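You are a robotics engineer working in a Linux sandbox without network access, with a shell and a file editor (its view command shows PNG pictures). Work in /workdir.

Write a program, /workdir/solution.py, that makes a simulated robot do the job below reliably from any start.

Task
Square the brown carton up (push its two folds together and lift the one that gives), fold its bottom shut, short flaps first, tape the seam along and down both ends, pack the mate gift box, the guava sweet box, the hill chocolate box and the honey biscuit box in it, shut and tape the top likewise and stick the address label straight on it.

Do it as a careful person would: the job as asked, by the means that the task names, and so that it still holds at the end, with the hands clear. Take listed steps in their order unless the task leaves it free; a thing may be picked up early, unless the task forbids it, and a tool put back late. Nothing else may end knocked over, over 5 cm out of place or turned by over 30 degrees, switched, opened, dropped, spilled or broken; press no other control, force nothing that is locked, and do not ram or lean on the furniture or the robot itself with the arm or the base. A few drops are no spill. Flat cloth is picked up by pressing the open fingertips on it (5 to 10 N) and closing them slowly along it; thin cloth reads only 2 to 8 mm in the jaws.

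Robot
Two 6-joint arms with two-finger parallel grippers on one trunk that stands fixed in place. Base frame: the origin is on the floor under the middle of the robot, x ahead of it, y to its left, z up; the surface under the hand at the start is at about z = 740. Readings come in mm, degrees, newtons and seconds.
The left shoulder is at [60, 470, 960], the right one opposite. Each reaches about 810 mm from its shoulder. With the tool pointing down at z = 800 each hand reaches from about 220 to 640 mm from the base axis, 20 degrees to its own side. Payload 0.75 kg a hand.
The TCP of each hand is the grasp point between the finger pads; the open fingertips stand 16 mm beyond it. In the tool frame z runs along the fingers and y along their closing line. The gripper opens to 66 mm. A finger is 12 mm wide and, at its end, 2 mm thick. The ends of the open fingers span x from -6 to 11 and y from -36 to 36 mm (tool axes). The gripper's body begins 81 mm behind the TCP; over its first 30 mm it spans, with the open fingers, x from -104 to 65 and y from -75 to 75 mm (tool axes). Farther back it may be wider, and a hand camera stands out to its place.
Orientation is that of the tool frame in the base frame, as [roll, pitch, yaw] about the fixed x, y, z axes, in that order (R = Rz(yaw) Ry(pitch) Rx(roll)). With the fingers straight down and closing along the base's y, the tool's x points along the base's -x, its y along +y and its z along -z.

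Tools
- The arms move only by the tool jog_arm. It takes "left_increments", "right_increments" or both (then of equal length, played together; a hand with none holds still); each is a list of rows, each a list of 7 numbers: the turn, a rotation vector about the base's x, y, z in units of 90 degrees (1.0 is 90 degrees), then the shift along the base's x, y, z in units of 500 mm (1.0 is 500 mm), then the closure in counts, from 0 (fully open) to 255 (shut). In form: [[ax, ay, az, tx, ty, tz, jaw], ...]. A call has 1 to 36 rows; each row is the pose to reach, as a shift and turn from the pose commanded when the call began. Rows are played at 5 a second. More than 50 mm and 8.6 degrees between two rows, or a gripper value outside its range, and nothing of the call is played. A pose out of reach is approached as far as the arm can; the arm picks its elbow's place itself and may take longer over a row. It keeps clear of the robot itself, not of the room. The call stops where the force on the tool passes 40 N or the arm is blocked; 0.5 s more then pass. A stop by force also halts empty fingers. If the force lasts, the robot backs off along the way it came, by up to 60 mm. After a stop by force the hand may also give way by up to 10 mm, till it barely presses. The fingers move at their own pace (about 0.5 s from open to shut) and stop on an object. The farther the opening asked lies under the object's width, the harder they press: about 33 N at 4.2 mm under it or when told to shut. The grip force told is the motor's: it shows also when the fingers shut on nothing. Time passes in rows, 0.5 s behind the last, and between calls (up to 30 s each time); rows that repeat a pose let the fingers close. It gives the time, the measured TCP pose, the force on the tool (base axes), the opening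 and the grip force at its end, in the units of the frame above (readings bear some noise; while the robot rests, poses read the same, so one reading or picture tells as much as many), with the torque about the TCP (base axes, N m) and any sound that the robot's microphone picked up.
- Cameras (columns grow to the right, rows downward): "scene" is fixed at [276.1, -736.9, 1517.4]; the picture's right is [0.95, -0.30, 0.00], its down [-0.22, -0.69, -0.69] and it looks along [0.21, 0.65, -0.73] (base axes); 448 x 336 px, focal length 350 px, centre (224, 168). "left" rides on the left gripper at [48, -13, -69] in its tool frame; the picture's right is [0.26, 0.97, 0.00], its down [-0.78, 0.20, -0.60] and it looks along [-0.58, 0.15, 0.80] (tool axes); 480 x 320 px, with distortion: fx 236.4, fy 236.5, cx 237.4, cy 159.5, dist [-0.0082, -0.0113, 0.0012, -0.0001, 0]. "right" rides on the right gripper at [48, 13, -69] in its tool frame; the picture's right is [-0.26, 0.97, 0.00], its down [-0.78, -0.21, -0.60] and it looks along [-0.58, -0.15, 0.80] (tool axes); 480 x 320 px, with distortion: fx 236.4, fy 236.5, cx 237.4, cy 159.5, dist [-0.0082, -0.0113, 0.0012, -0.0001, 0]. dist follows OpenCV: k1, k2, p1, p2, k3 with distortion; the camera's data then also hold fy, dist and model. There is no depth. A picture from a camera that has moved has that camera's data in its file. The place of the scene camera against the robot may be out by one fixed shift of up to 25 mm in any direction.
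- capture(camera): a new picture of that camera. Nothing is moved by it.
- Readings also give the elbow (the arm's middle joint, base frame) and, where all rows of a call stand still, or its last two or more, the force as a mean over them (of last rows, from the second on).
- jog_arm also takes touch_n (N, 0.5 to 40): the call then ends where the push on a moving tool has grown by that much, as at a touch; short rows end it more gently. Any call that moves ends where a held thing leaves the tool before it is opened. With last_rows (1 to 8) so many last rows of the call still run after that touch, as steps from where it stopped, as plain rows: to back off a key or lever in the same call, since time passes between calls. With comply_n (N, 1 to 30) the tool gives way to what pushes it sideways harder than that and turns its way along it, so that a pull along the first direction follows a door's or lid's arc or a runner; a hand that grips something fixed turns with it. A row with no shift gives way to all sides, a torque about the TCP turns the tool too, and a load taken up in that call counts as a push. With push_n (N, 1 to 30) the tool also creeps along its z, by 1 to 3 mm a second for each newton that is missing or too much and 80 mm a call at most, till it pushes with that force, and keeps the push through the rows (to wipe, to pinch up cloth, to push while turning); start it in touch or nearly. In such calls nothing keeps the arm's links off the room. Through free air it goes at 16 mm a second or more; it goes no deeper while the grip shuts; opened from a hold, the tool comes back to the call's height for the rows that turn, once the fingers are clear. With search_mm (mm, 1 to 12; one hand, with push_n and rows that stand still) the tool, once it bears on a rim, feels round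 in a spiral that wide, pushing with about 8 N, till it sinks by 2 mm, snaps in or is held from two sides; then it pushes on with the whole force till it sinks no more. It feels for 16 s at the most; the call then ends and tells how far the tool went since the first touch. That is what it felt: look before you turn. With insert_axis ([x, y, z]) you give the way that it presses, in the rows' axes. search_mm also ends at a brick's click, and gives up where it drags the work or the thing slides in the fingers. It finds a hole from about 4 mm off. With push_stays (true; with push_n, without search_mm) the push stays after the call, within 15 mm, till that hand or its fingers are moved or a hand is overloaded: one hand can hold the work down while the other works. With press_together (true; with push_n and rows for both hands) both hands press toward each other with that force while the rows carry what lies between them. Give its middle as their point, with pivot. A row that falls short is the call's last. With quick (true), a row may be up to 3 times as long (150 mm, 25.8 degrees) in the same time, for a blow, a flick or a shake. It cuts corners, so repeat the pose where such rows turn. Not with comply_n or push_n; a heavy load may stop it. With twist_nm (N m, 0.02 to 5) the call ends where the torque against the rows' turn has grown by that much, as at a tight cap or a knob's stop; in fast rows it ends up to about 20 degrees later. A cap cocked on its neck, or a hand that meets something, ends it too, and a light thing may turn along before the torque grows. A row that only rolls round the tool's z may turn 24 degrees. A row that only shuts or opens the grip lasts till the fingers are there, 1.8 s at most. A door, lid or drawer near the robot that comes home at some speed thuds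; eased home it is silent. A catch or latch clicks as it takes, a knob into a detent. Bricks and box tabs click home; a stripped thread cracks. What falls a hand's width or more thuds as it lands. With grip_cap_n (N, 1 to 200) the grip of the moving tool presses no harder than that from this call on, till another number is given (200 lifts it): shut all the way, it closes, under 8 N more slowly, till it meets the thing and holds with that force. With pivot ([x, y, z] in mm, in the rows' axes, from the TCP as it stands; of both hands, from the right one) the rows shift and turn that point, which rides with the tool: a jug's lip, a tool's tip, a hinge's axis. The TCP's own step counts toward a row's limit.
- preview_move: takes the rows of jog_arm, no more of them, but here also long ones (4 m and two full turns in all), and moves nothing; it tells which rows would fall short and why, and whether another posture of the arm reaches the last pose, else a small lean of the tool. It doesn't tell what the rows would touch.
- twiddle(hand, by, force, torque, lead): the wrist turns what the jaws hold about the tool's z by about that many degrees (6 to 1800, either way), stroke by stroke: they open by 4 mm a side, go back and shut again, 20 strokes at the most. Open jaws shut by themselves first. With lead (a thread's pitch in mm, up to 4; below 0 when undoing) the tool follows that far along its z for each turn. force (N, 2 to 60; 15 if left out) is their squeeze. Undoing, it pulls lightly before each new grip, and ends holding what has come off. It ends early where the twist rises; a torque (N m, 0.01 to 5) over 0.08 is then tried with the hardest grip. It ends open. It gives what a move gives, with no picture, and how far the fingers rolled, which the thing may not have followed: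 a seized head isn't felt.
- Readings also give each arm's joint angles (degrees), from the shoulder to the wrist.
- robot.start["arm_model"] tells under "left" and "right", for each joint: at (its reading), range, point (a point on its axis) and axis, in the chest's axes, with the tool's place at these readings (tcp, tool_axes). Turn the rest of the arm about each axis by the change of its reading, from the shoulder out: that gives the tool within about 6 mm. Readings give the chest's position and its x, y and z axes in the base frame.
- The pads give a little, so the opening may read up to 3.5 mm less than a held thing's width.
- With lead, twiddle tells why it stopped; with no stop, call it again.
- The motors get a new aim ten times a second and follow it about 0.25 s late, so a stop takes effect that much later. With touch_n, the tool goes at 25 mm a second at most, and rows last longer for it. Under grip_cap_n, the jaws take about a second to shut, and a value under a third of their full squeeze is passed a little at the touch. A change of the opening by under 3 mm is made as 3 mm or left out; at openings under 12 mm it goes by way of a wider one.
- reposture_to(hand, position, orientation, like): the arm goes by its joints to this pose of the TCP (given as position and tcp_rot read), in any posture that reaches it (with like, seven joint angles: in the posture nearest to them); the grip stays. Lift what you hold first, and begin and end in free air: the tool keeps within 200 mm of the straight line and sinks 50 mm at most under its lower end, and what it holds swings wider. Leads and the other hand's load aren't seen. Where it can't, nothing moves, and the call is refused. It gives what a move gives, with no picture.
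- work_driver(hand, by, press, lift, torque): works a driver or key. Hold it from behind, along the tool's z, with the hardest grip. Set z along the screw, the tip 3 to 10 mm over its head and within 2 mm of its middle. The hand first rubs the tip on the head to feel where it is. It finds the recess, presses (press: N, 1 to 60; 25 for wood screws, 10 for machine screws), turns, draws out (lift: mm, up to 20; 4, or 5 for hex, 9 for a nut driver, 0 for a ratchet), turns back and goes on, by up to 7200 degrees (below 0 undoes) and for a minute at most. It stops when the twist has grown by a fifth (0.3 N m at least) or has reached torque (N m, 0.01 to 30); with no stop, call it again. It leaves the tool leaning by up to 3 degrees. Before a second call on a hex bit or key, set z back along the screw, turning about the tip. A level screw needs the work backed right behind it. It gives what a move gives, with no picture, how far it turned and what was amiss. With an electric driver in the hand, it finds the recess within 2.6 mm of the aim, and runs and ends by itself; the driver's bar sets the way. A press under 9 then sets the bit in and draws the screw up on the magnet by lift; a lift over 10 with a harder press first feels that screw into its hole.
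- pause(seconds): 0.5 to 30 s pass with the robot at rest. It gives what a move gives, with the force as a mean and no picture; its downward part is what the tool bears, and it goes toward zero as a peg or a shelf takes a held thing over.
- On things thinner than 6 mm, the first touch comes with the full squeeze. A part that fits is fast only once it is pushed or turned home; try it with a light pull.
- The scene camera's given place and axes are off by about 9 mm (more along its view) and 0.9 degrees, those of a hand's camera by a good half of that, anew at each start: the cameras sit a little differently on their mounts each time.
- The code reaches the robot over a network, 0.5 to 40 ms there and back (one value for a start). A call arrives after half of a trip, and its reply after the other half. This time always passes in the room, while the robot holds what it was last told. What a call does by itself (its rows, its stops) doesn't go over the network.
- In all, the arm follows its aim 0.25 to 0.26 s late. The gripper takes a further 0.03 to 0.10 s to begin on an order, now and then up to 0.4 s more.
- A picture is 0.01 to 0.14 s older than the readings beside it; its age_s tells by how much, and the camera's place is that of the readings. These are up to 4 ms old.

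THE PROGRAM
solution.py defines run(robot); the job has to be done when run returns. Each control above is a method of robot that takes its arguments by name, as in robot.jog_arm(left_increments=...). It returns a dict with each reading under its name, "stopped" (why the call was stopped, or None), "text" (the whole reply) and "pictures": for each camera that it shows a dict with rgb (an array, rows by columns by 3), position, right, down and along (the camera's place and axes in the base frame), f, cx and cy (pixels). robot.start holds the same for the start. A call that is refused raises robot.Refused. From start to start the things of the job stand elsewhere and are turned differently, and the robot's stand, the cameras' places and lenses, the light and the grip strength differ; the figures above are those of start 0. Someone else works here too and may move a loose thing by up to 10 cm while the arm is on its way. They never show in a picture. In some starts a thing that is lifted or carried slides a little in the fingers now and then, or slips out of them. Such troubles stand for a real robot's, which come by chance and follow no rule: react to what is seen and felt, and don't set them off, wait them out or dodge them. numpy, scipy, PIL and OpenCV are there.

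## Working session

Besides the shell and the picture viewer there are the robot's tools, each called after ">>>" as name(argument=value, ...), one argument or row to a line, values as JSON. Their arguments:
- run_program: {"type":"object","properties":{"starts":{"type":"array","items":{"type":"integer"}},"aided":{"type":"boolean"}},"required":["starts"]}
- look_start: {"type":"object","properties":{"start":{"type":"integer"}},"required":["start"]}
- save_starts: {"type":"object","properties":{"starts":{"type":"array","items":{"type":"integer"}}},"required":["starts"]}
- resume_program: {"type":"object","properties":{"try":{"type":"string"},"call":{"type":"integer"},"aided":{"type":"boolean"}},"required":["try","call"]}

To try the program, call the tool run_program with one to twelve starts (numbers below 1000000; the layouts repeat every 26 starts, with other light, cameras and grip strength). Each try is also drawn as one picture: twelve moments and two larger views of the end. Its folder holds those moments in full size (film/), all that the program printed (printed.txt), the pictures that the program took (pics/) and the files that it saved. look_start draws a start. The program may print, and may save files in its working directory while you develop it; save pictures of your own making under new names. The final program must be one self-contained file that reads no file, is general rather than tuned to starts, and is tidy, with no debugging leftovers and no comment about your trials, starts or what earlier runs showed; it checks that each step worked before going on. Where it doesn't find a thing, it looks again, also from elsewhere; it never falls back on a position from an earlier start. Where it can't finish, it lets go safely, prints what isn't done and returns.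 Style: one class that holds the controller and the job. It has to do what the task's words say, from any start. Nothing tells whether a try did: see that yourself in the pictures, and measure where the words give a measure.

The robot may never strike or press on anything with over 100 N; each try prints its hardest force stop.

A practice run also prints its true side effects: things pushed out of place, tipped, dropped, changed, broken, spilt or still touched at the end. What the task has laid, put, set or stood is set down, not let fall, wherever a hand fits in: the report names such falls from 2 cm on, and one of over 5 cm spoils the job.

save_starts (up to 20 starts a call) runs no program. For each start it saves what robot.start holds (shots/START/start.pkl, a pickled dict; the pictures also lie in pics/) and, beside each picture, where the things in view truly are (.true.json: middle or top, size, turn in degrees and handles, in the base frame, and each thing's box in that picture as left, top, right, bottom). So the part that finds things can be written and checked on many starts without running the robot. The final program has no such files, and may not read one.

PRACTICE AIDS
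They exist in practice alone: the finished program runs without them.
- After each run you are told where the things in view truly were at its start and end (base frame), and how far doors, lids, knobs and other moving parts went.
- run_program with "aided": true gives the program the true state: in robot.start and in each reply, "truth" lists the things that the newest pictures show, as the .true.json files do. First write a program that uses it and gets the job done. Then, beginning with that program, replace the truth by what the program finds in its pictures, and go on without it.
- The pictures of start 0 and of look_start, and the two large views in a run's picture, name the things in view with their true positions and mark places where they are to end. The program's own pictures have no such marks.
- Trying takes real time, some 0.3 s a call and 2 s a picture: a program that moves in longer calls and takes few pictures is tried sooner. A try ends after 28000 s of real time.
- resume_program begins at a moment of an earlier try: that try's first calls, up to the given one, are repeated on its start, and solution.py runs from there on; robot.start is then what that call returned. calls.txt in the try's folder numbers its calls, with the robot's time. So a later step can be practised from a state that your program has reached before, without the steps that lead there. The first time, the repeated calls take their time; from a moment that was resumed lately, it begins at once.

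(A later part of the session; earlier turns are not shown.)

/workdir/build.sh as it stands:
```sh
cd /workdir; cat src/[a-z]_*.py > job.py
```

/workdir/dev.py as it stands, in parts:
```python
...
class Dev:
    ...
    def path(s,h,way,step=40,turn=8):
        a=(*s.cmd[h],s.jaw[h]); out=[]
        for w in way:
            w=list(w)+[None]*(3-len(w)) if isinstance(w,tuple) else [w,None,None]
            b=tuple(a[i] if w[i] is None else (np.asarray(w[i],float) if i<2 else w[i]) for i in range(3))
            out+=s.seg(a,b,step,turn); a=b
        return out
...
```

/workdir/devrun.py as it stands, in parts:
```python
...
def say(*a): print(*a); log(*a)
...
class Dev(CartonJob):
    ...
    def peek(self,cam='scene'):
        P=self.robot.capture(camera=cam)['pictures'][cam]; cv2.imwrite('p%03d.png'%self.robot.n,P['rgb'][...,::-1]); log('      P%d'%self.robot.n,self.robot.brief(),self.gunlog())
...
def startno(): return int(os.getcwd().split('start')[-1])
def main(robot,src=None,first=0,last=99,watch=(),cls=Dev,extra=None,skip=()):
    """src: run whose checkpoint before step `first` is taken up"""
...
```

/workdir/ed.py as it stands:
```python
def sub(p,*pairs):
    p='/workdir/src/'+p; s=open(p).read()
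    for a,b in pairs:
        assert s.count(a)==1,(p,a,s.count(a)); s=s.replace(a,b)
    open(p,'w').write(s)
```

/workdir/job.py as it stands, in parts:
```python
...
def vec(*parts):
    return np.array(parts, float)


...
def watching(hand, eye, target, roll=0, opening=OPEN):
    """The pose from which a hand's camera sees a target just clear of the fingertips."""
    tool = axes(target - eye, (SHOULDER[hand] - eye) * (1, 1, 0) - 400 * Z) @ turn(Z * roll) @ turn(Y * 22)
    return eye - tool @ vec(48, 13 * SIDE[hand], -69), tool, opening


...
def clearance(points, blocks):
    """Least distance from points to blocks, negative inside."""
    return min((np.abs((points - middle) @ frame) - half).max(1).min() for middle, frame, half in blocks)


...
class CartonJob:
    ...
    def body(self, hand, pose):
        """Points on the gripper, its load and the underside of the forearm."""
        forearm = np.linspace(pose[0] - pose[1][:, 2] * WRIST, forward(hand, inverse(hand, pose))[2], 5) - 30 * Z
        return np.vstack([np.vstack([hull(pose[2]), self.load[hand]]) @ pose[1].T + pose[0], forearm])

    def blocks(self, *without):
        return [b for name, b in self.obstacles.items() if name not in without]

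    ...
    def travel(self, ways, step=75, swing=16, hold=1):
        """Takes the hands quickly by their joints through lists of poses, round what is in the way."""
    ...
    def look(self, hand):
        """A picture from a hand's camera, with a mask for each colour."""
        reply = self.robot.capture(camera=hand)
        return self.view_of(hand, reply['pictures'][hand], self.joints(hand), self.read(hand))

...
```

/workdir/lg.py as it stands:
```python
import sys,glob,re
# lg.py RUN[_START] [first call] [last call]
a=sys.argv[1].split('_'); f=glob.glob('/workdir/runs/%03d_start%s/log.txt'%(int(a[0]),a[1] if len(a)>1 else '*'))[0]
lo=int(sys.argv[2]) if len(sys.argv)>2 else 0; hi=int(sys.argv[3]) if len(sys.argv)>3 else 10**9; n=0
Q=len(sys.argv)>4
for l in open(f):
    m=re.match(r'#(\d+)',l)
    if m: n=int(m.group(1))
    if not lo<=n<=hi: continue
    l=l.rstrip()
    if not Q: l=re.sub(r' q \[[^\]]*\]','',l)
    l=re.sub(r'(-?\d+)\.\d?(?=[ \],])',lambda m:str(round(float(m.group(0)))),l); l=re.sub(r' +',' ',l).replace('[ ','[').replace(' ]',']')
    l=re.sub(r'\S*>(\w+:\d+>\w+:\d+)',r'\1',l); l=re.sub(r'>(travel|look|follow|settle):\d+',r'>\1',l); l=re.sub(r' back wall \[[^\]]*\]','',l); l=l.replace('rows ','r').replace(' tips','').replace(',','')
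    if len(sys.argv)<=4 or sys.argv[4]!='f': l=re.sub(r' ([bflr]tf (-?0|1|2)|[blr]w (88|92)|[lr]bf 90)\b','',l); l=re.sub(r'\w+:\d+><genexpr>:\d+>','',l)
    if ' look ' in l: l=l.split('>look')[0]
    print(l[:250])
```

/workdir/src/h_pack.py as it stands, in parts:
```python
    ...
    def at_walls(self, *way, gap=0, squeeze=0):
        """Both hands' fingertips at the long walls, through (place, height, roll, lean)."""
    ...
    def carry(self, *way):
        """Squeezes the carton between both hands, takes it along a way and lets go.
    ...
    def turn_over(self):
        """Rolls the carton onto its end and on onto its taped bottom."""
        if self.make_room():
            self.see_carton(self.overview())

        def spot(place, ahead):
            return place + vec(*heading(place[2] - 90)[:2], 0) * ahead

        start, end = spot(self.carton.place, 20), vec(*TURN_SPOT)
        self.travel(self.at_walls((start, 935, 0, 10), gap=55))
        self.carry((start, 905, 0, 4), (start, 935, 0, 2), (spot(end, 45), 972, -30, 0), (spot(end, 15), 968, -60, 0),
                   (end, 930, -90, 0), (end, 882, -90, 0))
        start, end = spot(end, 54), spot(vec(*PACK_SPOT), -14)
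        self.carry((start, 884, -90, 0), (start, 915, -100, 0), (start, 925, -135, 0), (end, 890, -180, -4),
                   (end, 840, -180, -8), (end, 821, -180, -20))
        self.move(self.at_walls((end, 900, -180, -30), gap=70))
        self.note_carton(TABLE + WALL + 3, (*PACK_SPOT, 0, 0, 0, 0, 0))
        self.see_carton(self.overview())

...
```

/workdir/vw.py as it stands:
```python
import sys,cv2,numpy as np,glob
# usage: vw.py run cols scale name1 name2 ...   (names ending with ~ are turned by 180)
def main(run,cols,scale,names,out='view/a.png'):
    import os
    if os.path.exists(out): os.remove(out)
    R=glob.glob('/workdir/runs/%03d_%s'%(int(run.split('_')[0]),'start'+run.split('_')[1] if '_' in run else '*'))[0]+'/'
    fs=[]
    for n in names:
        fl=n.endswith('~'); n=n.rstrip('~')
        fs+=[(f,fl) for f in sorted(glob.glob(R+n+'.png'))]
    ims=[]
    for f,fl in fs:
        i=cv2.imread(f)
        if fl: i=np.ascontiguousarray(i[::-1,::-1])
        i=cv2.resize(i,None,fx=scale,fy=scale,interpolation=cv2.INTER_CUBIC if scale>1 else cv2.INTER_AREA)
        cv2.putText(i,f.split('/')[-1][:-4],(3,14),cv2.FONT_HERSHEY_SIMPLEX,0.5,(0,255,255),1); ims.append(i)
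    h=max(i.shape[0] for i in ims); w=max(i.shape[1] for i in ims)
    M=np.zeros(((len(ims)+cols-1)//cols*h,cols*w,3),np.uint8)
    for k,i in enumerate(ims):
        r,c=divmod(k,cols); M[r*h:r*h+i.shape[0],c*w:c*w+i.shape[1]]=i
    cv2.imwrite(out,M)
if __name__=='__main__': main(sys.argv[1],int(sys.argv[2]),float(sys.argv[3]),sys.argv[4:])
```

```bash
cd /workdir; python3 - <<'E'
from ed import sub
sub('h_pack.py',("""        self.travel(self.at_walls((start, 935, 0, 10), gap=55))
        self.carry((start, 905, 0, 4), (start, 935, 0, 2), (spot(end, 45), 972, -30, 0), (spot(end, 15), 968, -60, 0),
                   (end, 930, -90, 0), (end, 882, -90, 0))
""","""        self.travel(self.at_walls((start, 935, 0, 14), gap=55))
        grip = [(start, 905, 0, 4)]
        if clearance(self.body(LEFT, self.at_walls(*grip, gap=16)[LEFT][0]), self.blocks('carton')) < 6:
            grip = [(start, 911, 0, 12), (spot(end, 20), 907, 0, 5)]
        self.carry(*grip, (grip[-1][0], 935, 0, 2), (spot(end, 45), 972, -30, 0), (spot(end, 15), 968, -60, 0),
                   (end, 930, -90, 0), (end, 882, -90, 0))
"""))
E
sh build.sh; python3 mock.py 9 16 18 25 | cut -c1-220 | grep -v hands
```

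```text
start 9
    [(495, 270, 90, True), (378, 274, -16, True), (270, 285, 75, True), (369, 173, -35, True)]
    flat [388. -45. -90.] 4
   stick_label:1497>take_label:1477 left label -1 [496. 132. 827.]
   t 412 calls 231 pics 44 findthi 8+1; makeroo 21+0; squareup 35+2; standup 19+0; foldfla 14+0; foldfla 25+1; tapebot 65+1; turnove 30+1; packbox 59+1; foldfla 13+0; foldfla 25+1; tapetop 64+1; stickon 35+0
start 16
    [(315, 345, 90, True), (417, 314, -87, True), (510, 330, 90, True), (285, 195, 105, True)]
   square_up:1079>pinch_folds:1039 left feeder -2 [362.  56. 755.]
   square_up:1079>pinch_folds:1042 left feeder -2 [362.  56. 755.]
    flat [360.  35. -90.] 84
   stick_label:1497>take_label:1477 left label -2 [440. 208. 824.]
   t 426 calls 239 pics 45 findthi 8+1; makeroo 32+1; squareup 35+2; standup 20+0; foldfla 14+0; foldfla 24+1; tapebot 65+1; turnove 30+1; packbox 61+1; foldfla 13+0; foldfla 25+1; tapetop 64+1; stickon 36+0
start 18
   make_room:935>park:921>travel:490 left label -4 [446. 134. 850.]
    [(360, 285, 75, True), (318, 157, 76, True), (510, 225, 90, True), (420, 150, 90, True)]
    flat [360. -65. -90.] 46
   stick_label:1497>take_label:1477 left label -1 [489. 107. 827.]
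   t 426 calls 239 pics 45 findthi 8+1; makeroo 33+1; squareup 35+2; standup 19+0; foldfla 14+0; foldfla 24+1; tapebot 65+1; turnove 30+1; packbox 61+1; foldfla 13+0; foldfla 25+1; tapetop 64+1; stickon 35+0
start 25
    [(315, 300, 90, True), (300, 165, 90, True), (420, 330, 90, True), (425, 213, 172, True)]
    flat [381. -15. -90.] 2
   stick_label:1497>take_label:1477 left label -2 [481. 162. 826.]
   t 436 calls 248 pics 46 findthi 8+1; makeroo 45+1; squareup 36+2; standup 19+0; foldfla 14+0; foldfla 24+1; tapebot 65+1; turnove 30+1; packbox 60+1; foldfla 13+0; foldfla 25+1; tapetop 64+1; stickon 35+0
```

```bash
cd /workdir; cat > solution.py <<'E'
import sys; sys.path.insert(0,'/workdir')
from devrun import *
def leaflet(j):
    t=j.robot.truth; c=[v for k,v in t.items() if 'leaf' in k or 'sheet' in k or 'instr' in k]; say(c, list(t))
    p=vec(*c[0]['centre']) if c else vec(700,-290,830)
    j.travel({RIGHT:[watching(RIGHT,p+vec(-190,-30,120),p)]}); j.look(RIGHT); j.peek(RIGHT)
def run(robot): main(robot,last=5,watch=('square_up:\\d+$','stand_up:\\d+$','fold_short_flaps:\\d+$'),extra=leaflet if startno()==13 else None)
E
```

```text
(no output)
```

>>> run_program(
  starts=[13,16,18,9],
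  aided=true,
)

```text
start 13: the program ran to its end; ended at 158 s after 127 calls; force stops 2, the hardest at 42 N; side effects: none; picture: runs/089_start13/film.png
truly, at the start (base frame, mm): brown carton middle [417.0, -67.0, 742.0], turned -90.0 degrees; mate gift box middle [360.0, 134.0, 760.0], turned 50.0 degrees; brown carton inside top [372.0, -67.0, 828.0], turned -90.0 degrees; guava sweet box middle [309.0, 264.0, 757.0], turned -138.0 degrees; hill chocolate box middle [490.0, 172.0, 753.0], turned -16.0 degrees; honey biscuit box middle [434.0, 314.0, 760.0], turned -30.0 degrees; address label middle [613.0, 115.0, 815.0], turned -76.0 degrees; brown carton left bottom flap middle [327.0, -31.0, 749.0], turned to 0.0 degrees (shut 90.0, open 0.0); brown carton front bottom flap middle [323.0, -66.0, 742.0], turned to 0.0 degrees (shut 90.0, open 0.0); brown carton left wall middle [417.0, -32.0, 749.0], turned to 2.0 degrees (shut 90.0, open 0.0); brown carton left top flap middle [507.0, -32.0, 749.0], turned to 0.0 degrees (shut 90.0, open 0.0); brown carton back bottom flap middle [322.0, -236.0, 752.0], turned to 0.0 degrees (shut 90.0, open 0.0); brown carton front top flap middle [510.0, -68.0, 742.0], turned to 0.0 degrees (shut 90.0, open 0.0); brown carton back wall middle [416.0, -237.0, 752.0], turned to 178.0 degrees (shut 90.0, open 0.0); brown carton back top flap middle [509.0, -237.0, 752.0], turned to 0.0 degrees (shut 90.0, open 0.0); label feeder middle [638.0, 121.0, 777.0], turned -76.0 degrees
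truly, at the end (base frame, mm): brown carton middle [415.0, -14.0, 876.0], turned 154.0 degrees; mate gift box middle [559.0, 273.0, 760.0], turned 75.0 degrees; guava sweet box middle [309.0, 264.0, 757.0], turned -138.0 degrees; hill chocolate box middle [490.0, 172.0, 753.0], turned -16.0 degrees; honey biscuit box middle [434.0, 314.0, 760.0], turned -30.0 degrees; address label middle [613.0, 115.0, 815.0], turned -76.0 degrees; leaflet middle [801.0, -233.0, 873.0], turned -96.0 degrees; brown carton left bottom flap middle [445.0, -124.0, 924.0], turned to 88.8 degrees (shut 90.0, open 0.0); brown carton front bottom flap middle [402.0, -42.0, 957.0], turned to 45.6 degrees (shut 90.0, open 0.0); brown carton right bottom flap middle [303.0, -57.0, 924.0], turned to 88.8 degrees (shut 90.0, open 0.0); red tape gun middle [459.0, -453.0, 769.0], turned 37.0 degrees; brown carton right wall middle [265.0, -37.0, 876.0], turned to 87.7 degrees (shut 90.0, open 0.0); brown carton back bottom flap middle [346.0, -139.0, 957.0], turned to 45.6 degrees (shut 90.0, open 0.0); brown carton back wall middle [333.0, -167.0, 876.0], turned to 92.3 degrees (shut 90.0, open 0.0); brown carton front top flap middle [415.0, -15.0, 783.0], turned to 1.1 degrees (shut 90.0, open 0.0); brown carton right top flap middle [265.0, -37.0, 787.0], turned to 0.2 degrees (shut 90.0, open 0.0)
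truly, parts that move: brown carton left bottom flap turns from 90 (shut) to 0 (open) degrees: 0 at the start, -0.1 to 98.4 on the way, 88.8 at the end; brown carton front bottom flap turns from 90 (shut) to 0 (open) degrees: 0 at the start, -2.2 to 62.4 on the way, 45.6 at the end; brown carton left wall turns from 90 (shut) to 0 (open) degrees: 2 at the start, 2 to 135 on the way, 87.7 at the end; brown carton left top flap turns from 90 (shut) to 0 (open) degrees: 0 at the start, -0.1 to 0 on the way, -0.1 at the end; brown carton back bottom flap turns from 90 (shut) to 0 (open) degrees: 0 at the start, -2.7 to 51.7 on the way, 45.6 at the end; brown carton front top flap turns from 90 (shut) to 0 (open) degrees: 0 at the start, -0.2 to 1.3 on the way, 1.1 at the end; brown carton back wall turns from 90 (shut) to 0 (open) degrees: 178 at the start, 45 to 178 on the way, 92.3 at the end; brown carton back top flap turns from 90 (shut) to 0 (open) degrees: 0 at the start, -0.8 to 3.7 on the way, 1.6 at the end
== step 0 find the things: call 0, sim 0, wall 0
== step 1 make room: call 12, sim 9, wall 29
== step 2 square the carton up: call 21, sim 22, wall 71
== step 3 stand it up: call 82, sim 94, wall 241
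== step 4 fold the short bottom flaps: call 98, sim 115, wall 290
== step 5 fold the long bottom flaps: call 114, sim 130, wall 334
== end: call 124, sim 156, wall 416 {'jog_arm': 368, 'capture': 36}
[{'name': 'leaflet', 'centre': [801.0, -233.0, 873.0], 'size': [420.0, 193.0, 265.0], 'yaw': -96.0, 'tilt': 0, 'foot_top_z': [740.0, 1005.0]}] ['brown carton', 'mate gift box', 'brown carton inside', 'guava sweet box', 'hill chocolate box', 'honey biscuit box', 'address label', 'brown carton left bottom flap', 'brown carton front bottom flap', 'brown carton left wall', 'brown carton left top flap', 'brown carton back bottom flap', 'brown carton front top flap', 'brown carton back wall', 'brown carton back top flap', 'label feeder', 'red tape gun', 'brown carton right wall', 'brown carton right bottom flap', 'brown carton right top flap', 'leaflet']

start 16: the program ran to its end; ended at 19 s after 23 calls; force stops 0; side effects: none; picture: runs/089_start16/film.png
truly, at the start (base frame, mm): mate gift box middle [247.0, 227.0, 760.0], turned -108.0 degrees; brown carton inside top [275.0, -65.0, 828.0], turned -90.0 degrees; guava sweet box middle [417.0, 314.0, 757.0], turned -87.0 degrees; hill chocolate box middle [356.0, 89.0, 753.0], turned 175.0 degrees; honey biscuit box middle [365.0, 225.0, 760.0], turned 0.0 degrees; address label middle [490.0, 180.0, 815.0], turned -90.0 degrees; label feeder middle [516.0, 180.0, 777.0], turned -90.0 degrees; brown carton left wall middle [320.0, -30.0, 749.0], turned to 2.0 degrees (shut 90.0, open 0.0); brown carton left bottom flap middle [230.0, -30.0, 749.0], turned to 0.0 degrees (shut 90.0, open 0.0); brown carton front bottom flap middle [226.0, -65.0, 742.0], turned to 0.0 degrees (shut 90.0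, open 0.0); brown carton left top flap middle [410.0, -30.0, 749.0], turned to 0.0 degrees (shut 90.0, open 0.0); brown carton front top flap middle [414.0, -65.0, 742.0], turned to 0.0 degrees (shut 90.0, open 0.0); brown carton back wall middle [320.0, -235.0, 752.0], turned to 178.0 degrees (shut 90.0, open 0.0); brown carton back bottom flap middle [226.0, -235.0, 752.0], turned to 0.0 degrees (shut 90.0, open 0.0); brown carton back top flap middle [414.0, -235.0, 752.0], turned to 0.0 degrees (shut 90.0, open 0.0)
truly, at the end (base frame, mm): brown carton middle [320.0, -65.0, 742.0], turned -90.0 degrees; mate gift box middle [247.0, 227.0, 760.0], turned -108.0 degrees; brown carton inside top [275.0, -65.0, 828.0], turned -90.0 degrees; guava sweet box middle [417.0, 314.0, 757.0], turned -87.0 degrees; hill chocolate box middle [356.0, 89.0, 753.0], turned 175.0 degrees; honey biscuit box middle [365.0, 225.0, 760.0], turned 0.0 degrees; address label middle [490.0, 180.0, 815.0], turned -90.0 degrees; red tape gun middle [344.0, -506.0, 769.0], turned 10.0 degrees; label feeder middle [516.0, 180.0, 777.0], turned -90.0 degrees; brown carton left wall middle [320.0, -30.0, 749.0], turned to 2.0 degrees (shut 90.0, open 0.0); brown carton left bottom flap middle [230.0, -30.0, 749.0], turned to 0.0 degrees (shut 90.0, open 0.0); brown carton left top flap middle [410.0, -30.0, 749.0], turned to 0.0 degrees (shut 90.0, open 0.0); brown carton front bottom flap middle [226.0, -65.0, 742.0], turned to 0.0 degrees (shut 90.0, open 0.0); brown carton front top flap middle [414.0, -65.0, 742.0], turned to 0.0 degrees (shut 90.0, open 0.0); brown carton right top flap middle [410.0, -270.0, 745.0], turned to -0.0 degrees (shut 90.0, open 0.0); brown carton back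 top flap middle [414.0, -235.0, 752.0], turned to 0.0 degrees (shut 90.0, open 0.0)
truly, parts that move: brown carton left wall turns from 90 (shut) to 0 (open) degrees: 2 at the start, 2 to 2 on the way, 2 at the end; brown carton left bottom flap turns from 90 (shut) to 0 (open) degrees: 0 at the start, 0 to 0 on the way, 0 at the end; brown carton front bottom flap turns from 90 (shut) to 0 (open) degrees: 0 at the start, 0 to 0 on the way, 0 at the end; brown carton left top flap turns from 90 (shut) to 0 (open) degrees: 0 at the start, 0 to 0 on the way, 0 at the end; brown carton front top flap turns from 90 (shut) to 0 (open) degrees: 0 at the start, 0 to 0 on the way, 0 at the end; brown carton back wall turns from 90 (shut) to 0 (open) degrees: 178 at the start, 178 to 178 on the way, 178 at the end; brown carton back bottom flap turns from 90 (shut) to 0 (open) degrees: 0 at the start, 0 to 0 on the way, 0 at the end; brown carton back top flap turns from 90 (shut) to 0 (open) degrees: 0 at the start, 0 to 0 on the way, 0 at the end
== step 0 find the things: call 0, sim 0, wall 0
== step 1 make room: call 12, sim 9, wall 31
FAILED at call 22 )
                                                                                                                                                                                 ~~~~~~~~~~~^^
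  File "/workdir/job.py", line 932, in make_room
    self.find_box(name)
    ~~~~~~~~~~~~~^^^^^^
  File "/workdir/job.py", line 859, in find_box
    self.search(hand, name, seek, self.boxes[name].foot if name in self.boxes else vec(400, 150, TABLE))
    ~~~~~~~~~~~^^^^^^^^^^^^^^^^^^^^^^^^^^^^^^^^^^^^^^^^^^^^^^^^^^^^^^^^^^^^^^^^^^^^^^^^^^^^^^^^^^^^^^^^^
  File "/workdir/job.py", line 802, in search
    raise RuntimeError(f'the {what} is not to be seen')
RuntimeError: the mate gift box is not to be seen

start 18: the program ran to its end; ended at 208 s after 176 calls; force stops 5, the hardest at 44 N; side effects: none; picture: runs/089_start18/film.png
truly, at the start (base frame, mm): brown carton middle [370.0, -165.0, 742.0], turned -90.0 degrees; mate gift box middle [280.0, 25.0, 760.0], turned 0.0 degrees; brown carton inside top [325.0, -165.0, 828.0], turned -90.0 degrees; guava sweet box middle [318.0, 157.0, 757.0], turned 76.0 degrees; hill chocolate box middle [415.0, 25.0, 753.0], turned 0.0 degrees; honey biscuit box middle [438.0, 138.0, 760.0], turned -57.0 degrees; address label middle [540.0, 80.0, 815.0], turned -90.0 degrees; brown carton left bottom flap middle [280.0, -130.0, 749.0], turned to 0.0 degrees (shut 90.0, open 0.0); brown carton left wall middle [370.0, -130.0, 749.0], turned to 2.0 degrees (shut 90.0, open 0.0); brown carton front bottom flap middle [276.0, -165.0, 742.0], turned to 0.0 degrees (shut 90.0, open 0.0); brown carton left top flap middle [460.0, -130.0, 749.0], turned to 0.0 degrees (shut 90.0, open 0.0); brown carton front top flap middle [464.0, -165.0, 742.0], turned to 0.0 degrees (shut 90.0, open 0.0); brown carton back bottom flap middle [276.0, -335.0, 752.0], turned to 0.0 degrees (shut 90.0, open 0.0);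 brown carton back wall middle [370.0, -335.0, 752.0], turned to 178.0 degrees (shut 90.0, open 0.0); label feeder middle [566.0, 80.0, 777.0], turned -90.0 degrees; brown carton right bottom flap middle [280.0, -370.0, 745.0], turned to -0.0 degrees (shut 90.0, open 0.0)
truly, at the end (base frame, mm): brown carton middle [414.0, -17.0, 876.0], turned 156.0 degrees; mate gift box middle [519.0, 241.0, 760.0], turned 90.0 degrees; guava sweet box middle [318.0, 157.0, 757.0], turned 76.0 degrees; honey biscuit box middle [429.0, 149.0, 760.0], turned -90.0 degrees; address label middle [540.0, 80.0, 815.0], turned -90.0 degrees; brown carton back bottom flap middle [351.0, -145.0, 957.0], turned to 45.5 degrees (shut 90.0, open 0.0); brown carton back wall middle [339.0, -174.0, 876.0], turned to 92.3 degrees (shut 90.0, open 0.0); brown carton front bottom flap middle [402.0, -46.0, 957.0], turned to 45.9 degrees (shut 90.0, open 0.0); brown carton left bottom flap middle [449.0, -126.0, 924.0], turned to 88.8 degrees (shut 90.0, open 0.0); brown carton right bottom flap middle [304.0, -65.0, 924.0], turned to 88.8 degrees (shut 90.0, open 0.0); brown carton left wall middle [488.0, -144.0, 876.0], turned to 87.7 degrees (shut 90.0, open 0.0); brown carton right wall middle [265.0, -47.0, 876.0], turned to 87.7 degrees (shut 90.0, open 0.0); brown carton back top flap middle [339.0, -172.0, 783.0], turned to 1.9 degrees (shut 90.0, open 0.0); brown carton front top flap middle [414.0, -18.0, 783.0], turned to 1.6 degrees (shut 90.0, open 0.0); brown carton left top flap middle [488.0, -144.0, 787.0], turned to -0.0 degrees (shut 90.0, open 0.0); brown carton right top flap middle [265.0, -46.0, 787.0], turned to -0.0 degrees (shut 90.0, open 0.0)
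truly, parts that move: brown carton left bottom flap turns from 90 (shut) to 0 (open) degrees: 0 at the start, -1.1 to 102.9 on the way, 88.8 at the end; brown carton left wall turns from 90 (shut) to 0 (open) degrees: 2 at the start, 2 to 135 on the way, 87.7 at the end; brown carton front bottom flap turns from 90 (shut) to 0 (open) degrees: 0 at the start, -5.9 to 61.5 on the way, 45.9 at the end; brown carton left top flap turns from 90 (shut) to 0 (open) degrees: 0 at the start, 0 to 0 on the way, -0 at the end; brown carton front top flap turns from 90 (shut) to 0 (open) degrees: 0 at the start, -0.3 to 3 on the way, 1.6 at the end; brown carton back bottom flap turns from 90 (shut) to 0 (open) degrees: 0 at the start, -5.7 to 59.2 on the way, 45.5 at the end; brown carton back wall turns from 90 (shut) to 0 (open) degrees: 178 at the start, 45 to 178 on the way, 92.3 at the end; brown carton right bottom flap turns from 90 (shut) to 0 (open) degrees: -0 at the start, -0 to 104.5 on the way, 88.8 at the end
== step 0 find the things: call 0, sim 0, wall 0
== step 1 make room: call 12, sim 8, wall 31
== step 2 square the carton up: call 40, sim 46, wall 116
== step 3 stand it up: call 134, sim 147, wall 350
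== step 4 fold the short bottom flaps: call 150, sim 167, wall 407
== step 5 fold the long bottom flaps: call 166, sim 183, wall 475
== end: call 176, sim 208, wall 557 {'jog_arm': 477, 'capture': 59}

start 9: the program ran to its end; ended at 255 s after 225 calls; force stops 2, the hardest at 42 N; side effects: none; picture: runs/089_start9/film.png
truly, at the start (base frame, mm): brown carton middle [395.0, -171.0, 742.0], turned -76.0 degrees; mate gift box middle [264.0, 30.0, 760.0], turned 23.0 degrees; brown carton inside top [352.0, -182.0, 828.0], turned -76.0 degrees; guava sweet box middle [378.0, 274.0, 757.0], turned -16.0 degrees; hill chocolate box middle [397.0, 36.0, 753.0], turned 12.0 degrees; honey biscuit box middle [369.0, 173.0, 760.0], turned -35.0 degrees; address label middle [549.0, 110.0, 815.0], turned -85.0 degrees; brown carton left wall middle [387.0, -137.0, 749.0], turned to 2.0 degrees (shut 90.0, open 0.0); brown carton left bottom flap middle [300.0, -158.0, 749.0], turned to 0.0 degrees (shut 90.0, open 0.0); brown carton front bottom flap middle [304.0, -193.0, 742.0], turned to 0.0 degrees (shut 90.0, open 0.0); brown carton left top flap middle [474.0, -116.0, 749.0], turned to 0.0 degrees (shut 90.0, open 0.0); brown carton back wall middle [435.0, -337.0, 752.0], turned to 178.0 degrees (shut 90.0, open 0.0); brown carton front top flap middle [486.0, -149.0, 742.0], turned to 0.0 degrees (shut 90.0, open 0.0); brown carton back bottom flap middle [344.0, -359.0, 752.0], turned to 0.0 degrees (shut 90.0, open 0.0); brown carton back top flap middle [526.0, -314.0, 752.0], turned to 0.0 degrees (shut 90.0, open 0.0); label feeder middle [575.0, 112.0, 777.0], turned -85.0 degrees
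truly, at the end (base frame, mm): brown carton middle [395.0, -16.0, 876.0], turned 157.0 degrees; mate gift box middle [583.0, 272.0, 760.0], turned 75.0 degrees; brown carton inside top [361.0, -95.0, 921.0], turned 157.0 degrees; guava sweet box middle [378.0, 274.0, 757.0], turned -16.0 degrees; hill chocolate box middle [491.0, 268.0, 753.0], turned 75.0 degrees; honey biscuit box middle [295.0, 162.0, 760.0], turned -135.0 degrees; address label middle [549.0, 110.0, 815.0], turned -85.0 degrees; brown carton back bottom flap middle [336.0, -146.0, 958.0], turned to 45.0 degrees (shut 90.0, open 0.0); brown carton back wall middle [324.0, -174.0, 876.0], turned to 90.9 degrees (shut 90.0, open 0.0); brown carton front bottom flap middle [383.0, -44.0, 957.0], turned to 45.3 degrees (shut 90.0, open 0.0); brown carton left bottom flap middle [432.0, -125.0, 925.0], turned to 87.7 degrees (shut 90.0, open 0.0); brown carton right bottom flap middle [287.0, -64.0, 925.0], turned to 87.7 degrees (shut 90.0, open 0.0); brown carton left wall middle [471.0, -143.0, 876.0], turned to 89.1 degrees (shut 90.0, open 0.0); brown carton right wall middle [247.0, -47.0, 876.0], turned to 89.1 degrees (shut 90.0, open 0.0); brown carton back top flap middle [325.0, -173.0, 783.0], turned to 1.9 degrees (shut 90.0, open 0.0); red tape gun middle [404.0, -546.0, 769.0], turned 28.0 degrees
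truly, parts that move: brown carton left wall turns from 90 (shut) to 0 (open) degrees: 2 at the start, 2 to 135 on the way, 89.1 at the end; brown carton left bottom flap turns from 90 (shut) to 0 (open) degrees: 0 at the start, -0.6 to 106.3 on the way, 87.7 at the end; brown carton front bottom flap turns from 90 (shut) to 0 (open) degrees: 0 at the start, 0 to 60.2 on the way, 45.3 at the end; brown carton left top flap turns from 90 (shut) to 0 (open) degrees: 0 at the start, 0 to 1.3 on the way, 1.3 at the end; brown carton back wall turns from 90 (shut) to 0 (open) degrees: 178 at the start, 45 to 178 on the way, 90.9 at the end; brown carton front top flap turns from 90 (shut) to 0 (open) degrees: 0 at the start, 0 to 3 on the way, 1.6 at the end; brown carton back bottom flap turns from 90 (shut) to 0 (open) degrees: 0 at the start, -2.5 to 60.2 on the way, 45 at the end; brown carton back top flap turns from 90 (shut) to 0 (open) degrees: 0 at the start, -9.5 to 8.3 on the way, 1.9 at the end
== step 0 find the things: call 0, sim 0, wall 0
== step 1 make room: call 12, sim 8, wall 30
== step 2 square the carton up: call 40, sim 46, wall 117
== step 3 stand it up: call 182, sim 194, wall 503
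== step 4 fold the short bottom flaps: call 199, sim 214, wall 566
== step 5 fold the long bottom flaps: call 215, sim 230, wall 623
== end: call 225, sim 255, wall 715 {'jog_arm': 599, 'capture': 84}
```

```bash
cd /workdir; for d in runs/089*; do echo $d; ls -la --time-style=full-iso $d/solution.py $d/log.txt | cut -c30-; grep '^==' $d/log.txt; done
```

```text
runs/089_start13
5 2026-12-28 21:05:35.955499306 +0000 runs/089_start13/log.txt
2 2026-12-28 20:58:31.334063066 +0000 runs/089_start13/solution.py
== step 0 find the things: call 0, sim 0, wall 0
== step 1 make room: call 12, sim 9, wall 29
== step 2 square the carton up: call 21, sim 22, wall 71
== step 3 stand it up: call 82, sim 94, wall 241
== step 4 fold the short bottom flaps: call 98, sim 115, wall 290
== step 5 fold the long bottom flaps: call 114, sim 130, wall 334
== end: call 124, sim 156, wall 416 {'jog_arm': 368, 'capture': 36}
runs/089_start16
 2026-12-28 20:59:35.200371940 +0000 runs/089_start16/log.txt
 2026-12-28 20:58:30.809489298 +0000 runs/089_start16/solution.py
== step 0 find the things: call 0, sim 0, wall 0
== step 1 make room: call 12, sim 9, wall 31
runs/089_start18
9 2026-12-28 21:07:49.091755951 +0000 runs/089_start18/log.txt
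2 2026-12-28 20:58:30.881821223 +0000 runs/089_start18/solution.py
== step 0 find the things: call 0, sim 0, wall 0
== step 1 make room: call 12, sim 8, wall 31
== step 2 square the carton up: call 40, sim 46, wall 116
== step 3 stand it up: call 134, sim 147, wall 350
== step 4 fold the short bottom flaps: call 150, sim 167, wall 407
== step 5 fold the long bottom flaps: call 166, sim 183, wall 475
== end: call 176, sim 208, wall 557 {'jog_arm': 477, 'capture': 59}
runs/089_start9
62 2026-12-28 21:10:27.340193519 +0000 runs/089_start9/log.txt
82 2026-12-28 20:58:31.573671772 +0000 runs/089_start9/solution.py
== step 0 find the things: call 0, sim 0, wall 0
== step 1 make room: call 12, sim 8, wall 30
== step 2 square the carton up: call 40, sim 46, wall 117
== step 3 stand it up: call 182, sim 194, wall 503
== step 4 fold the short bottom flaps: call 199, sim 214, wall 566
== step 5 fold the long bottom flaps: call 215, sim 230, wall 623
== end: call 225, sim 255, wall 715 {'jog_arm': 599, 'capture': 84}
```

```bash
cd /workdir; python3 lg.py 089_9 40 182 | cut -c1-200 | grep -v '^ *T \| fit \|look$' | head -150
```

```text
#40 t46 park:924 r3 | l [586 273 820] lag [-1 -3 2] F [1 -1 -4] w 66.1
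== step 2 square the carton up: call 40 sim 46 wall 117
#41 t48 overview:943>travel r7 | l [327 190 1114] lag [-1 -1 4] F [7 -2 3] w 66 | r [327 -336 1109] lag [1 2 2] F [6 -1 3] w 66.1
#42 look left overview:944
#43 look right overview:944
#44 t51 drag_flat:1002>travel r7 | l [382 -93 818] lag [4 -2 4] F [-6 10 1] w 0 | r [453 -362 820] lag [1 1 2] F [0 0 3] w 0.0
#45 look left drag_flat:1004
#46 look right drag_flat:1004
#47 t52 place_flat:1027>drag_flat:1006 r5 | l [390 -103 757] lag [-2 4 -13] F [-8 13 13] w 0 | r [459 -368 758] lag [-5 1 -14] F [-8 -3 29] w 0.0
#48 t55 place_flat:1027>drag_flat:1008 r9 | l [364 -59 757] lag [-6 2 -7] F [6 -8 0] w 0 | r [365 -333 758] lag [-10 0 -7] F [6 -2 6] w 0.0
#49 t56 place_flat:1027>drag_flat:1010 r2 | l [363 -58 803] lag [1 -1 4] F [0 -2 -4] w 0 | r [365 -334 806] lag [0 1 2] F [0 0 -4] w 0.0
#50 t58 overview:943>travel r7 | l [326 190 1115] lag [1 -2 3] F [5 -4 3] w 66 | r [326 -336 1109] lag [1 1 3] F [0 0 -4] w 65.8
#51 look left overview:944
#52 look right overview:944
#53 t61 pinch_folds:1034>travel r7 | l [366 10 813] lag [0 -1 2] F [1 -1 3] w 0 | r [360 -401 822] lag [1 2 2] F [1 0 2] w 65.8
#54 look left pinch_folds:1036
#55 look right pinch_folds:1036
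#56 t63 square_up:1079>pinch_folds:1039 r6 | l [370 4 742] lag [0 0 0] F [2 -2 0] w 0 | r [358 -405 754] lag [0 0 0] F [-1 0 6] w 65 ['stopped in row 6 (right hand): the force on the tool passed its l
#57 t64 square_up:1079>pinch_folds:1042 r1 | l [370 4 742] lag [0 1 -4] F [-6 8 11] w 0 | r [359 -404 758] lag [0 1 2] F [1 0 -5] w 65.8
#58 t64 pinch_folds:1043>settle r1 | r [359 -404 759] lag [0 1 1] F [1 0 -4] w 65.8
#59 t66 square_up:1079>pinch_folds:1045 r5 | r [364 -376 758] lag [-4 16 2] F [-4 -12 2] w 66.1
#60 t68 raise_fold:1061>swing_wall:1054 r9 | r [371 -368 834] lag [-6 27 2] F [-1 -19 -1] w 66.1
#61 t70 raise_fold:1063>swing_wall:1054 r4 | r [377 -368 833] lag [-12 41 3] F [-5 -28 5] w 66.1
#62 t71 raise_fold:1063>swing_wall:1054 r3 | r [377 -354 834] lag [-12 39 2] F [-3 -28 10] w 66.1
#63 t74 raise_fold:1066>swing_wall:1054 r14 | r [371 -240 924] lag [-4 3 -6] F [-6 -6 10] w 66.1
#64 t76 raise_fold:1068>swing_wall:1054 r6 | r [379 -211 930] lag [0 0 0] F [4 2 1] w 66 ['stopped in row 6 (right hand): the force on the tool passed its limit at 42 N (the readings are from after th
#65 t80 raise_fold:1071>swing_wall:1054 r19 | r [361 -420 843] lag [2 1 1] F [0 0 -4] w 65.8
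#66 t81 square_up:1080>raise_fold:1072 r3 | l [367 33 803] lag [3 2 4] F [4 -5 -4] w 0.0
#67 t83 overview:943>travel r7 | l [326 186 1114] lag [1 3 4] F [0 -1 -3] w 66 | r [326 -337 1110] lag [1 2 2] F [0 0 -4] w 65.8
#68 look left overview:944
#69 look right overview:944
#70 t86 drag_flat:1002>travel r7 | l [376 -34 823] lag [3 -1 -1] F [-5 10 0] w 0 | r [379 -309 821] lag [1 -1 1] F [0 0 2] w 0.0
#71 look left drag_flat:1004
#72 look right drag_flat:1004
#73 t88 overview:943>travel r7 | l [326 189 1117] lag [1 0 1] F [5 -5 3] w 66 | r [328 -335 1111] lag [0 0 0] F [0 0 -3] w 65.8
#74 look left overview:944
#75 look right overview:944
#76 t91 drag_flat:1002>travel r7 | l [377 -35 825] lag [1 0 -3] F [-4 7 1] w 0 | r [379 -310 822] lag [1 0 0] F [1 0 2] w 0.0
#77 look left drag_flat:1004
#78 look right drag_flat:1004
#79 t93 overview:943>travel r7 | l [325 189 1118] lag [1 0 0] F [5 -4 2] w 66 | r [327 -334 1112] lag [0 0 0] F [1 1 -2] w 65.8
#80 look left overview:944
#81 look right overview:944
#82 t96 drag_flat:1002>travel r7 | l [376 -33 825] lag [3 -1 -3] F [-6 10 2] w 0 | r [378 -308 823] lag [2 -1 -1] F [1 -1 3] w 0.0
#83 look left drag_flat:1004
#84 look right drag_flat:1004
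#85 t98 overview:943>travel r7 | l [325 189 1116] lag [1 -1 2] F [5 -5 4] w 66 | r [327 -334 1112] lag [0 -1 0] F [0 0 -2] w 66.1
#86 look left overview:944
#87 look right overview:944
#88 t101 drag_flat:1002>travel r7 | l [375 -36 823] lag [4 1 -1] F [-5 8 0] w 0 | r [379 -309 821] lag [1 -1 1] F [1 0 3] w 0.0
#89 look left drag_flat:1004
#90 look right drag_flat:1004
#91 t103 overview:943>travel r7 | l [326 189 1118] lag [0 0 0] F [5 -5 4] w 66 | r [328 -335 1111] lag [0 0 1] F [1 0 -3] w 65.8
#92 look left overview:944
#93 look right overview:944
#94 t106 drag_flat:1002>travel r7 | l [378 -35 825] lag [0 0 -3] F [-4 6 0] w 0 | r [378 -310 822] lag [1 0 0] F [0 0 2] w 0.0
#95 look left drag_flat:1004
#96 look right drag_flat:1004
#97 t108 overview:943>travel r7 | l [327 189 1118] lag [0 -1 -1] F [6 -5 3] w 66 | r [328 -334 1112] lag [0 -1 0] F [0 0 -3] w 65.8
#98 look left overview:944
#99 look right overview:944
#100 t111 drag_flat:1002>travel r7 | l [377 -34 824] lag [2 -1 -2] F [-6 9 1] w 0 | r [379 -309 824] lag [1 -1 -2] F [1 -1 3] w 0.0
#101 look left drag_flat:1004
#102 look right drag_flat:1004
#103 t113 overview:943>travel r7 | l [327 188 1117] lag [0 0 1] F [5 -4 3] w 66 | r [327 -334 1112] lag [1 -1 -1] F [-1 0 -4] w 65.8
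#104 look left overview:944
#105 look right overview:944
#106 t116 drag_flat:1002>travel r7 | l [377 -35 825] lag [2 0 -3] F [-3 6 1] w 0 | r [380 -311 822] lag [0 1 0] F [2 -1 3] w 0.0
#107 look left drag_flat:1004
#108 look right drag_flat:1004
#109 t118 overview:943>travel r7 | l [325 188 1119] lag [1 0 -2] F [6 -4 4] w 66 | r [327 -335 1112] lag [0 1 0] F [0 1 -3] w 65.5
#110 look left overview:944
#111 look right overview:944
#112 t121 pinch_folds:1034>travel r7 | l [377 27 816] lag [2 -1 -1] F [2 1 3] w 0 | r [380 -384 823] lag [0 2 1] F [2 0 2] w 65.5
#113 look left pinch_folds:1036
#114 look right pinch_folds:1036
#115 t124 overview:943>travel r7 | l [324 189 1119] lag [2 -1 -1] F [0 -1 -3] w 66 | r [328 -334 1112] lag [-1 0 -1] F [0 0 -3] w 65.5
#116 look left overview:944
#117 look right overview:944
#118 t127 drag_flat:1002>travel r7 | l [376 -34 823] lag [2 0 -1] F [-5 10 0] w 0 | r [380 -309 822] lag [0 0 0] F [1 -1 2] w 0.0
#119 look left drag_flat:1004
#120 look right drag_flat:1004
#121 t129 overview:943>travel r7 | l [324 189 1117] lag [2 0 0] F [4 -4 3] w 66 | r [326 -336 1112] lag [1 1 0] F [1 2 -3] w 65.8
#122 look left overview:944
#123 look right overview:944
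#124 t132 drag_flat:1002>travel r7 | l [378 -35 824] lag [1 0 -2] F [-6 9 0] w 0 | r [380 -310 822] lag [0 0 0] F [2 0 2] w 0.0
#125 look left drag_flat:1004
#126 look right drag_flat:1004
#127 t134 overview:943>travel r7 | l [326 189 1118] lag [0 0 -1] F [6 -5 3] w 66 | r [327 -335 1113] lag [0 0 -2] F [-1 0 -3] w 66.1
#128 look left overview:944
#129 look right overview:944
#130 t137 drag_flat:1002>travel r7 | l [376 -35 824] lag [3 0 -2] F [-5 9 1] w 0 | r [379 -310 823] lag [0 1 -1] F [0 -1 2] w 0.0
#131 look left drag_flat:1004
#132 look right drag_flat:1004
#133 t139 overview:943>travel r7 | l [324 189 1120] lag [2 -1 -2] F [3 -3 1] w 66 | r [328 -334 1112] lag [-1 0 0] F [1 1 -2] w 65.5
#134 look left overview:944
#135 look right overview:944
#136 t142 drag_flat:1002>travel r7 | l [376 -33 824] lag [2 -1 -2] F [-7 10 0] w 0 | r [378 -310 822] lag [2 0 0] F [1 1 3] w 0.0
#137 look left drag_flat:1004
#138 look right drag_flat:1004
#139 t145 overview:943>travel r7 | l [326 188 1117] lag [0 1 0] F [5 -5 2] w 66 | r [327 -334 1113] lag [1 -1 -1] F [2 0 -2] w 65.8
#140 look left overview:944
#141 look right overview:944
#142 t148 drag_flat:1002>travel r7 | l [376 -33 823] lag [2 -1 -1] F [-6 10 1] w 0 | r [378 -309 822] lag [1 0 0] F [1 0 3] w 0.0
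#143 look left drag_flat:1004
#144 look right drag_flat:1004
#145 t150 overview:943>travel r7 | l [325 190 1117] lag [1 -1 0] F [6 -4 3] w 66 | r [328 -334 1112] lag [0 -1 -1] F [-2 1 -3] w 65.8
#146 look left overview:944
#147 look right overview:944
#148 t153 drag_flat:1002>travel r7 | l [376 -34 824] lag [3 0 -2] F [-6 10 2] w 0 | r [377 -309 823] lag [3 -1 -1] F [1 0 2] w 0.0
#149 look left drag_flat:1004
#150 look right drag_flat:1004
#151 t155 overview:943>travel r7 | l [326 188 1118] lag [0 1 0] F [5 -4 3] w 66 | r [328 -333 1112] lag [-1 -2 0] F [0 0 -3] w 65.8
#152 look left overview:944
#153 look right overview:944
#154 t158 drag_flat:1002>travel r7 | l [377 -33 823] lag [2 -2 -1] F [-6 10 1] w 0 | r [379 -309 822] lag [1 0 0] F [0 0 3] w 0.0
#155 look left drag_flat:1004
#156 look right drag_flat:1004
#157 t160 overview:943>travel r7 | l [326 190 1118] lag [0 -1 0] F [4 -4 3] w 66 | r [327 -334 1112] lag [0 -1 0] F [0 1 -4] w 66.1
#158 look left overview:944
#159 look right overview:944
#160 t164 pinch_folds:1034>travel r7 | l [378 29 815] lag [0 -3 0] F [0 1 2] w 0 | r [379 -383 823] lag [1 1 0] F [0 0 2] w 66.1
#161 look left pinch_folds:1036
#162 look right pinch_folds:1036
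#163 t166 find_card:952>travel r7 | l [311 213 1169] lag [1 0 -2] F [0 -1 -3] w 66 | r [311 -359 1162] lag [2 -1 0] F [0 1 -3] w 66.1
#164 look left find_card:953
#165 look right find_card:953
#166 t172 square_up:1079>pinch_folds:1039 r26 | l [376 27 741] lag [1 0 -5] F [-5 8 9] w 0 | r [381 -382 754] lag [0 0 -9] F [-12 -6 33] w 65.5
#167 t172 square_up:1079>pinch_folds:1042 r1 | l [376 27 742] lag [1 0 -4] F [-2 3 3] w 0 | r [381 -380 760] lag [0 -1 0] F [2 -1 -4] w 66.1
#168 t174 square_up:1079>pinch_folds:1045 r5 | r [384 -351 759] lag [-2 13 1] F [-5 -10 2] w 66.1
#169 t175 square_up:1079>pinch_folds:1045 r1 | r [385 -346 758] lag [-4 19 1] F [-4 -14 2] w 66.1
#170 t177 raise_fold:1061>swing_wall:1054 r9 | r [387 -318 837] lag [-3 8 -1] F [0 -5 -2] w 66.1
#171 t178 raise_fold:1063>swing_wall:1054 r4 | r [391 -316 839] lag [-7 20 -3] F [-6 -19 9] w 66.1
#172 t182 raise_fold:1066>swing_wall:1054 r14 | r [384 -210 918] lag [-1 3 0] F [-4 -5 0] w 66.1
#173 t183 raise_fold:1068>swing_wall:1054 r5 | r [395 -183 915] lag [-12 17 -9] F [-6 -15 15] w 66.1
#174 t184 square_up:1086 r1 | r [397 -181 915] lag [-14 15 -13] F [-1 -12 23] w 66.1
 P175 front [369 -98 744] -91 3 bbf -0 ftf 3 lbf -0 rbf -0 mate [583 272 760] 75 0 guava [378 274 757] -16 0 hill [491 268 753] 75 0 honey [295 162 760] -135 0
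#176 t186 square_up:1087 r7 | l [376 176 927] lag [0 0 1] F [5 -2 -2] w 0.0
 P177 front [368 -98 742] -91 0 bbf -0 bw 81 lbf -0 lw 99 rbf -0 mate [583 272 760] 75 0 guava [378 274 757] -16 0 hill [491 268 753] 75 0 honey [295 162 760] -135 0
#178 t188 square_up:1088>swing_wall:1054 r11 | r [386 -80 866] lag [-5 5 -9] F [-7 -11 14] w 66.1
#179 t192 square_up:1090>swing_wall:1054 r16 | r [383 -290 995] lag [0 -1 0] F [0 1 -4] w 66.1
#180 t194 overview:943>travel r6 | l [326 189 1118] lag [0 0 0] F [-1 0 -3] w 66 | r [328 -334 1112] lag [0 -1 0] F [0 1 -3] w 66.1
#181 look left overview:944
#182 look right overview:944
== step 3 stand it up: call 182 sim 194 wall 503
```

```bash
cd /workdir; python3 lg.py 089_16 0 30 | cut -c1-220; python3 vw.py 089_16 3 0.7 'f0*'
```

```text
== step 0 find the things: call 0 sim 0 wall 0
#1 t2 survey:687>travel r6 | l [333 236 1113] lag [1 1 2] F [1 0 -3] w 66 | r [333 -334 1129] lag [0 1 3] F [5 4 4] w 66.0
#2 look left survey:689
#3 look right survey:689
#4 t4 survey:687>travel r6 | l [324 30 1044] lag [2 1 2] F [-4 8 -3] w 66 | r [406 -457 1033] lag [1 1 2] F [0 0 2] w 66.0
#5 look left survey:689
#6 look right survey:689
#7 t6 survey:687>travel r10 | l [450 164 1019] lag [-1 -2 1] F [-8 3 -2] w 66 | r [360 -184 1034] lag [1 -2 2] F [-5 -7 -3] w 66.0
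#8 look left survey:689
#9 look right survey:689
#10 t9 survey:687>travel r9 | l [369 325 1038] lag [-1 0 1] F [6 -2 2] w 66 | r [401 -552 1035] lag [-1 1 2] F [8 -2 2] w 66.0
#11 look left survey:689
#12 look right survey:689
 fit survey:690>study:698 [328 41 -90] -> [321 60 -90] sd [3 3 0] agree 0.93
 fit study:704>seek_box:735 [420 316 740 90] -> [421 319 736 94] sd [0 0 1 1] agree 0.96
 fit study:704>seek_box:735 [360 96 740 0] -> [359 95 738 -4] sd [0 0 1 1] agree 0.77
 fit study:704>seek_box:735 [360 100 740 10] -> [359 92 735 -2] sd [1 0 1 1] agree 0.55
 fit study:704>seek_box:735 [368 232 740 0] -> [368 230 737 0] sd [0 0 1 0] agree 0.97
 fit survey:690>study:712 [321 60 -90 421 319 94 359 95 -4 368 230 0] -> [322 59 -90 418 320 94 359 94 -4 366 231 1] sd [3 3 0 3 3 1 3 3 1 3 3 1] agree 0.91
 fit study:716>seek_label:759 [492 188 0] -> [492 186 1] sd [0 0 1] agree 0.63
 fit study:717>seek_gun:781 [359 -500 12] -> [349 -506 10] sd [1 0 0] agree 0.95
== step 1 make room: call 12 sim 9 wall 31
#13 t13 repose:502>travel r4 | l [373 192 1046] lag [0 0 2] F [-6 6 -4] w 66.0
#14 look left search:799
#15 t14 repose:502>travel r3 | l [390 332 1044] lag [-1 -2 1] F [7 -3 1] w 66.0
#16 look left search:799
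#17 t16 repose:502>travel r5 | l [344 86 1052] lag [2 3 3] F [-6 8 -4] w 66.0
#18 look left search:799
#19 t17 repose:502>travel r4 | l [445 224 1052] lag [0 0 2] F [9 -6 4] w 66.0
#20 look left search:799
#21 t19 repose:502>travel r4 | l [291 172 1044] lag [-1 1 1] F [5 -6 2] w 66.0
#22 look left search:799
 fit seek:854>seek_box:735 [248 232 740 70] -> [248 235 740 72] sd [1 1 2 1] agree 0.52
 fit seek:854>seek_box:735 [252 232 740 60] -> [247 235 740 68] sd [1 1 2 1] agree 0.46
FAILED at call 22 )
 ~~~~~~~~~~~^^
 File "/workdir/job.py" line 932 in make_room
 self.find_box(name)
 ~~~~~~~~~~~~~^^^^^^
 File "/workdir/job.py" line 859 in find_box
 self.search(hand name seek self.boxes[name].foot if name in self.boxes else vec(400 150 TABLE))
 ~~~~~~~~~~~^^^^^^^^^^^^^^^^^^^^^^^^^^^^^^^^^^^^^^^^^^^^^^^^^^^^^^^^^^^^^^^^^^^^^^^^^^^^^^^^^^^^^^^^^
 File "/workdir/job.py" line 802 in search
 raise RuntimeError(f'the {what} is not to be seen')
RuntimeError: the mate gift box is not to be seen

 P23 front [320 -65 742] -90 0 fbf 0 lbf 0 lw 2 mate [247 227 760] -108 0 guava [417 314 757] -87 0 hill [356 89 753] 175 0 honey [365 225 760] 0 0
```

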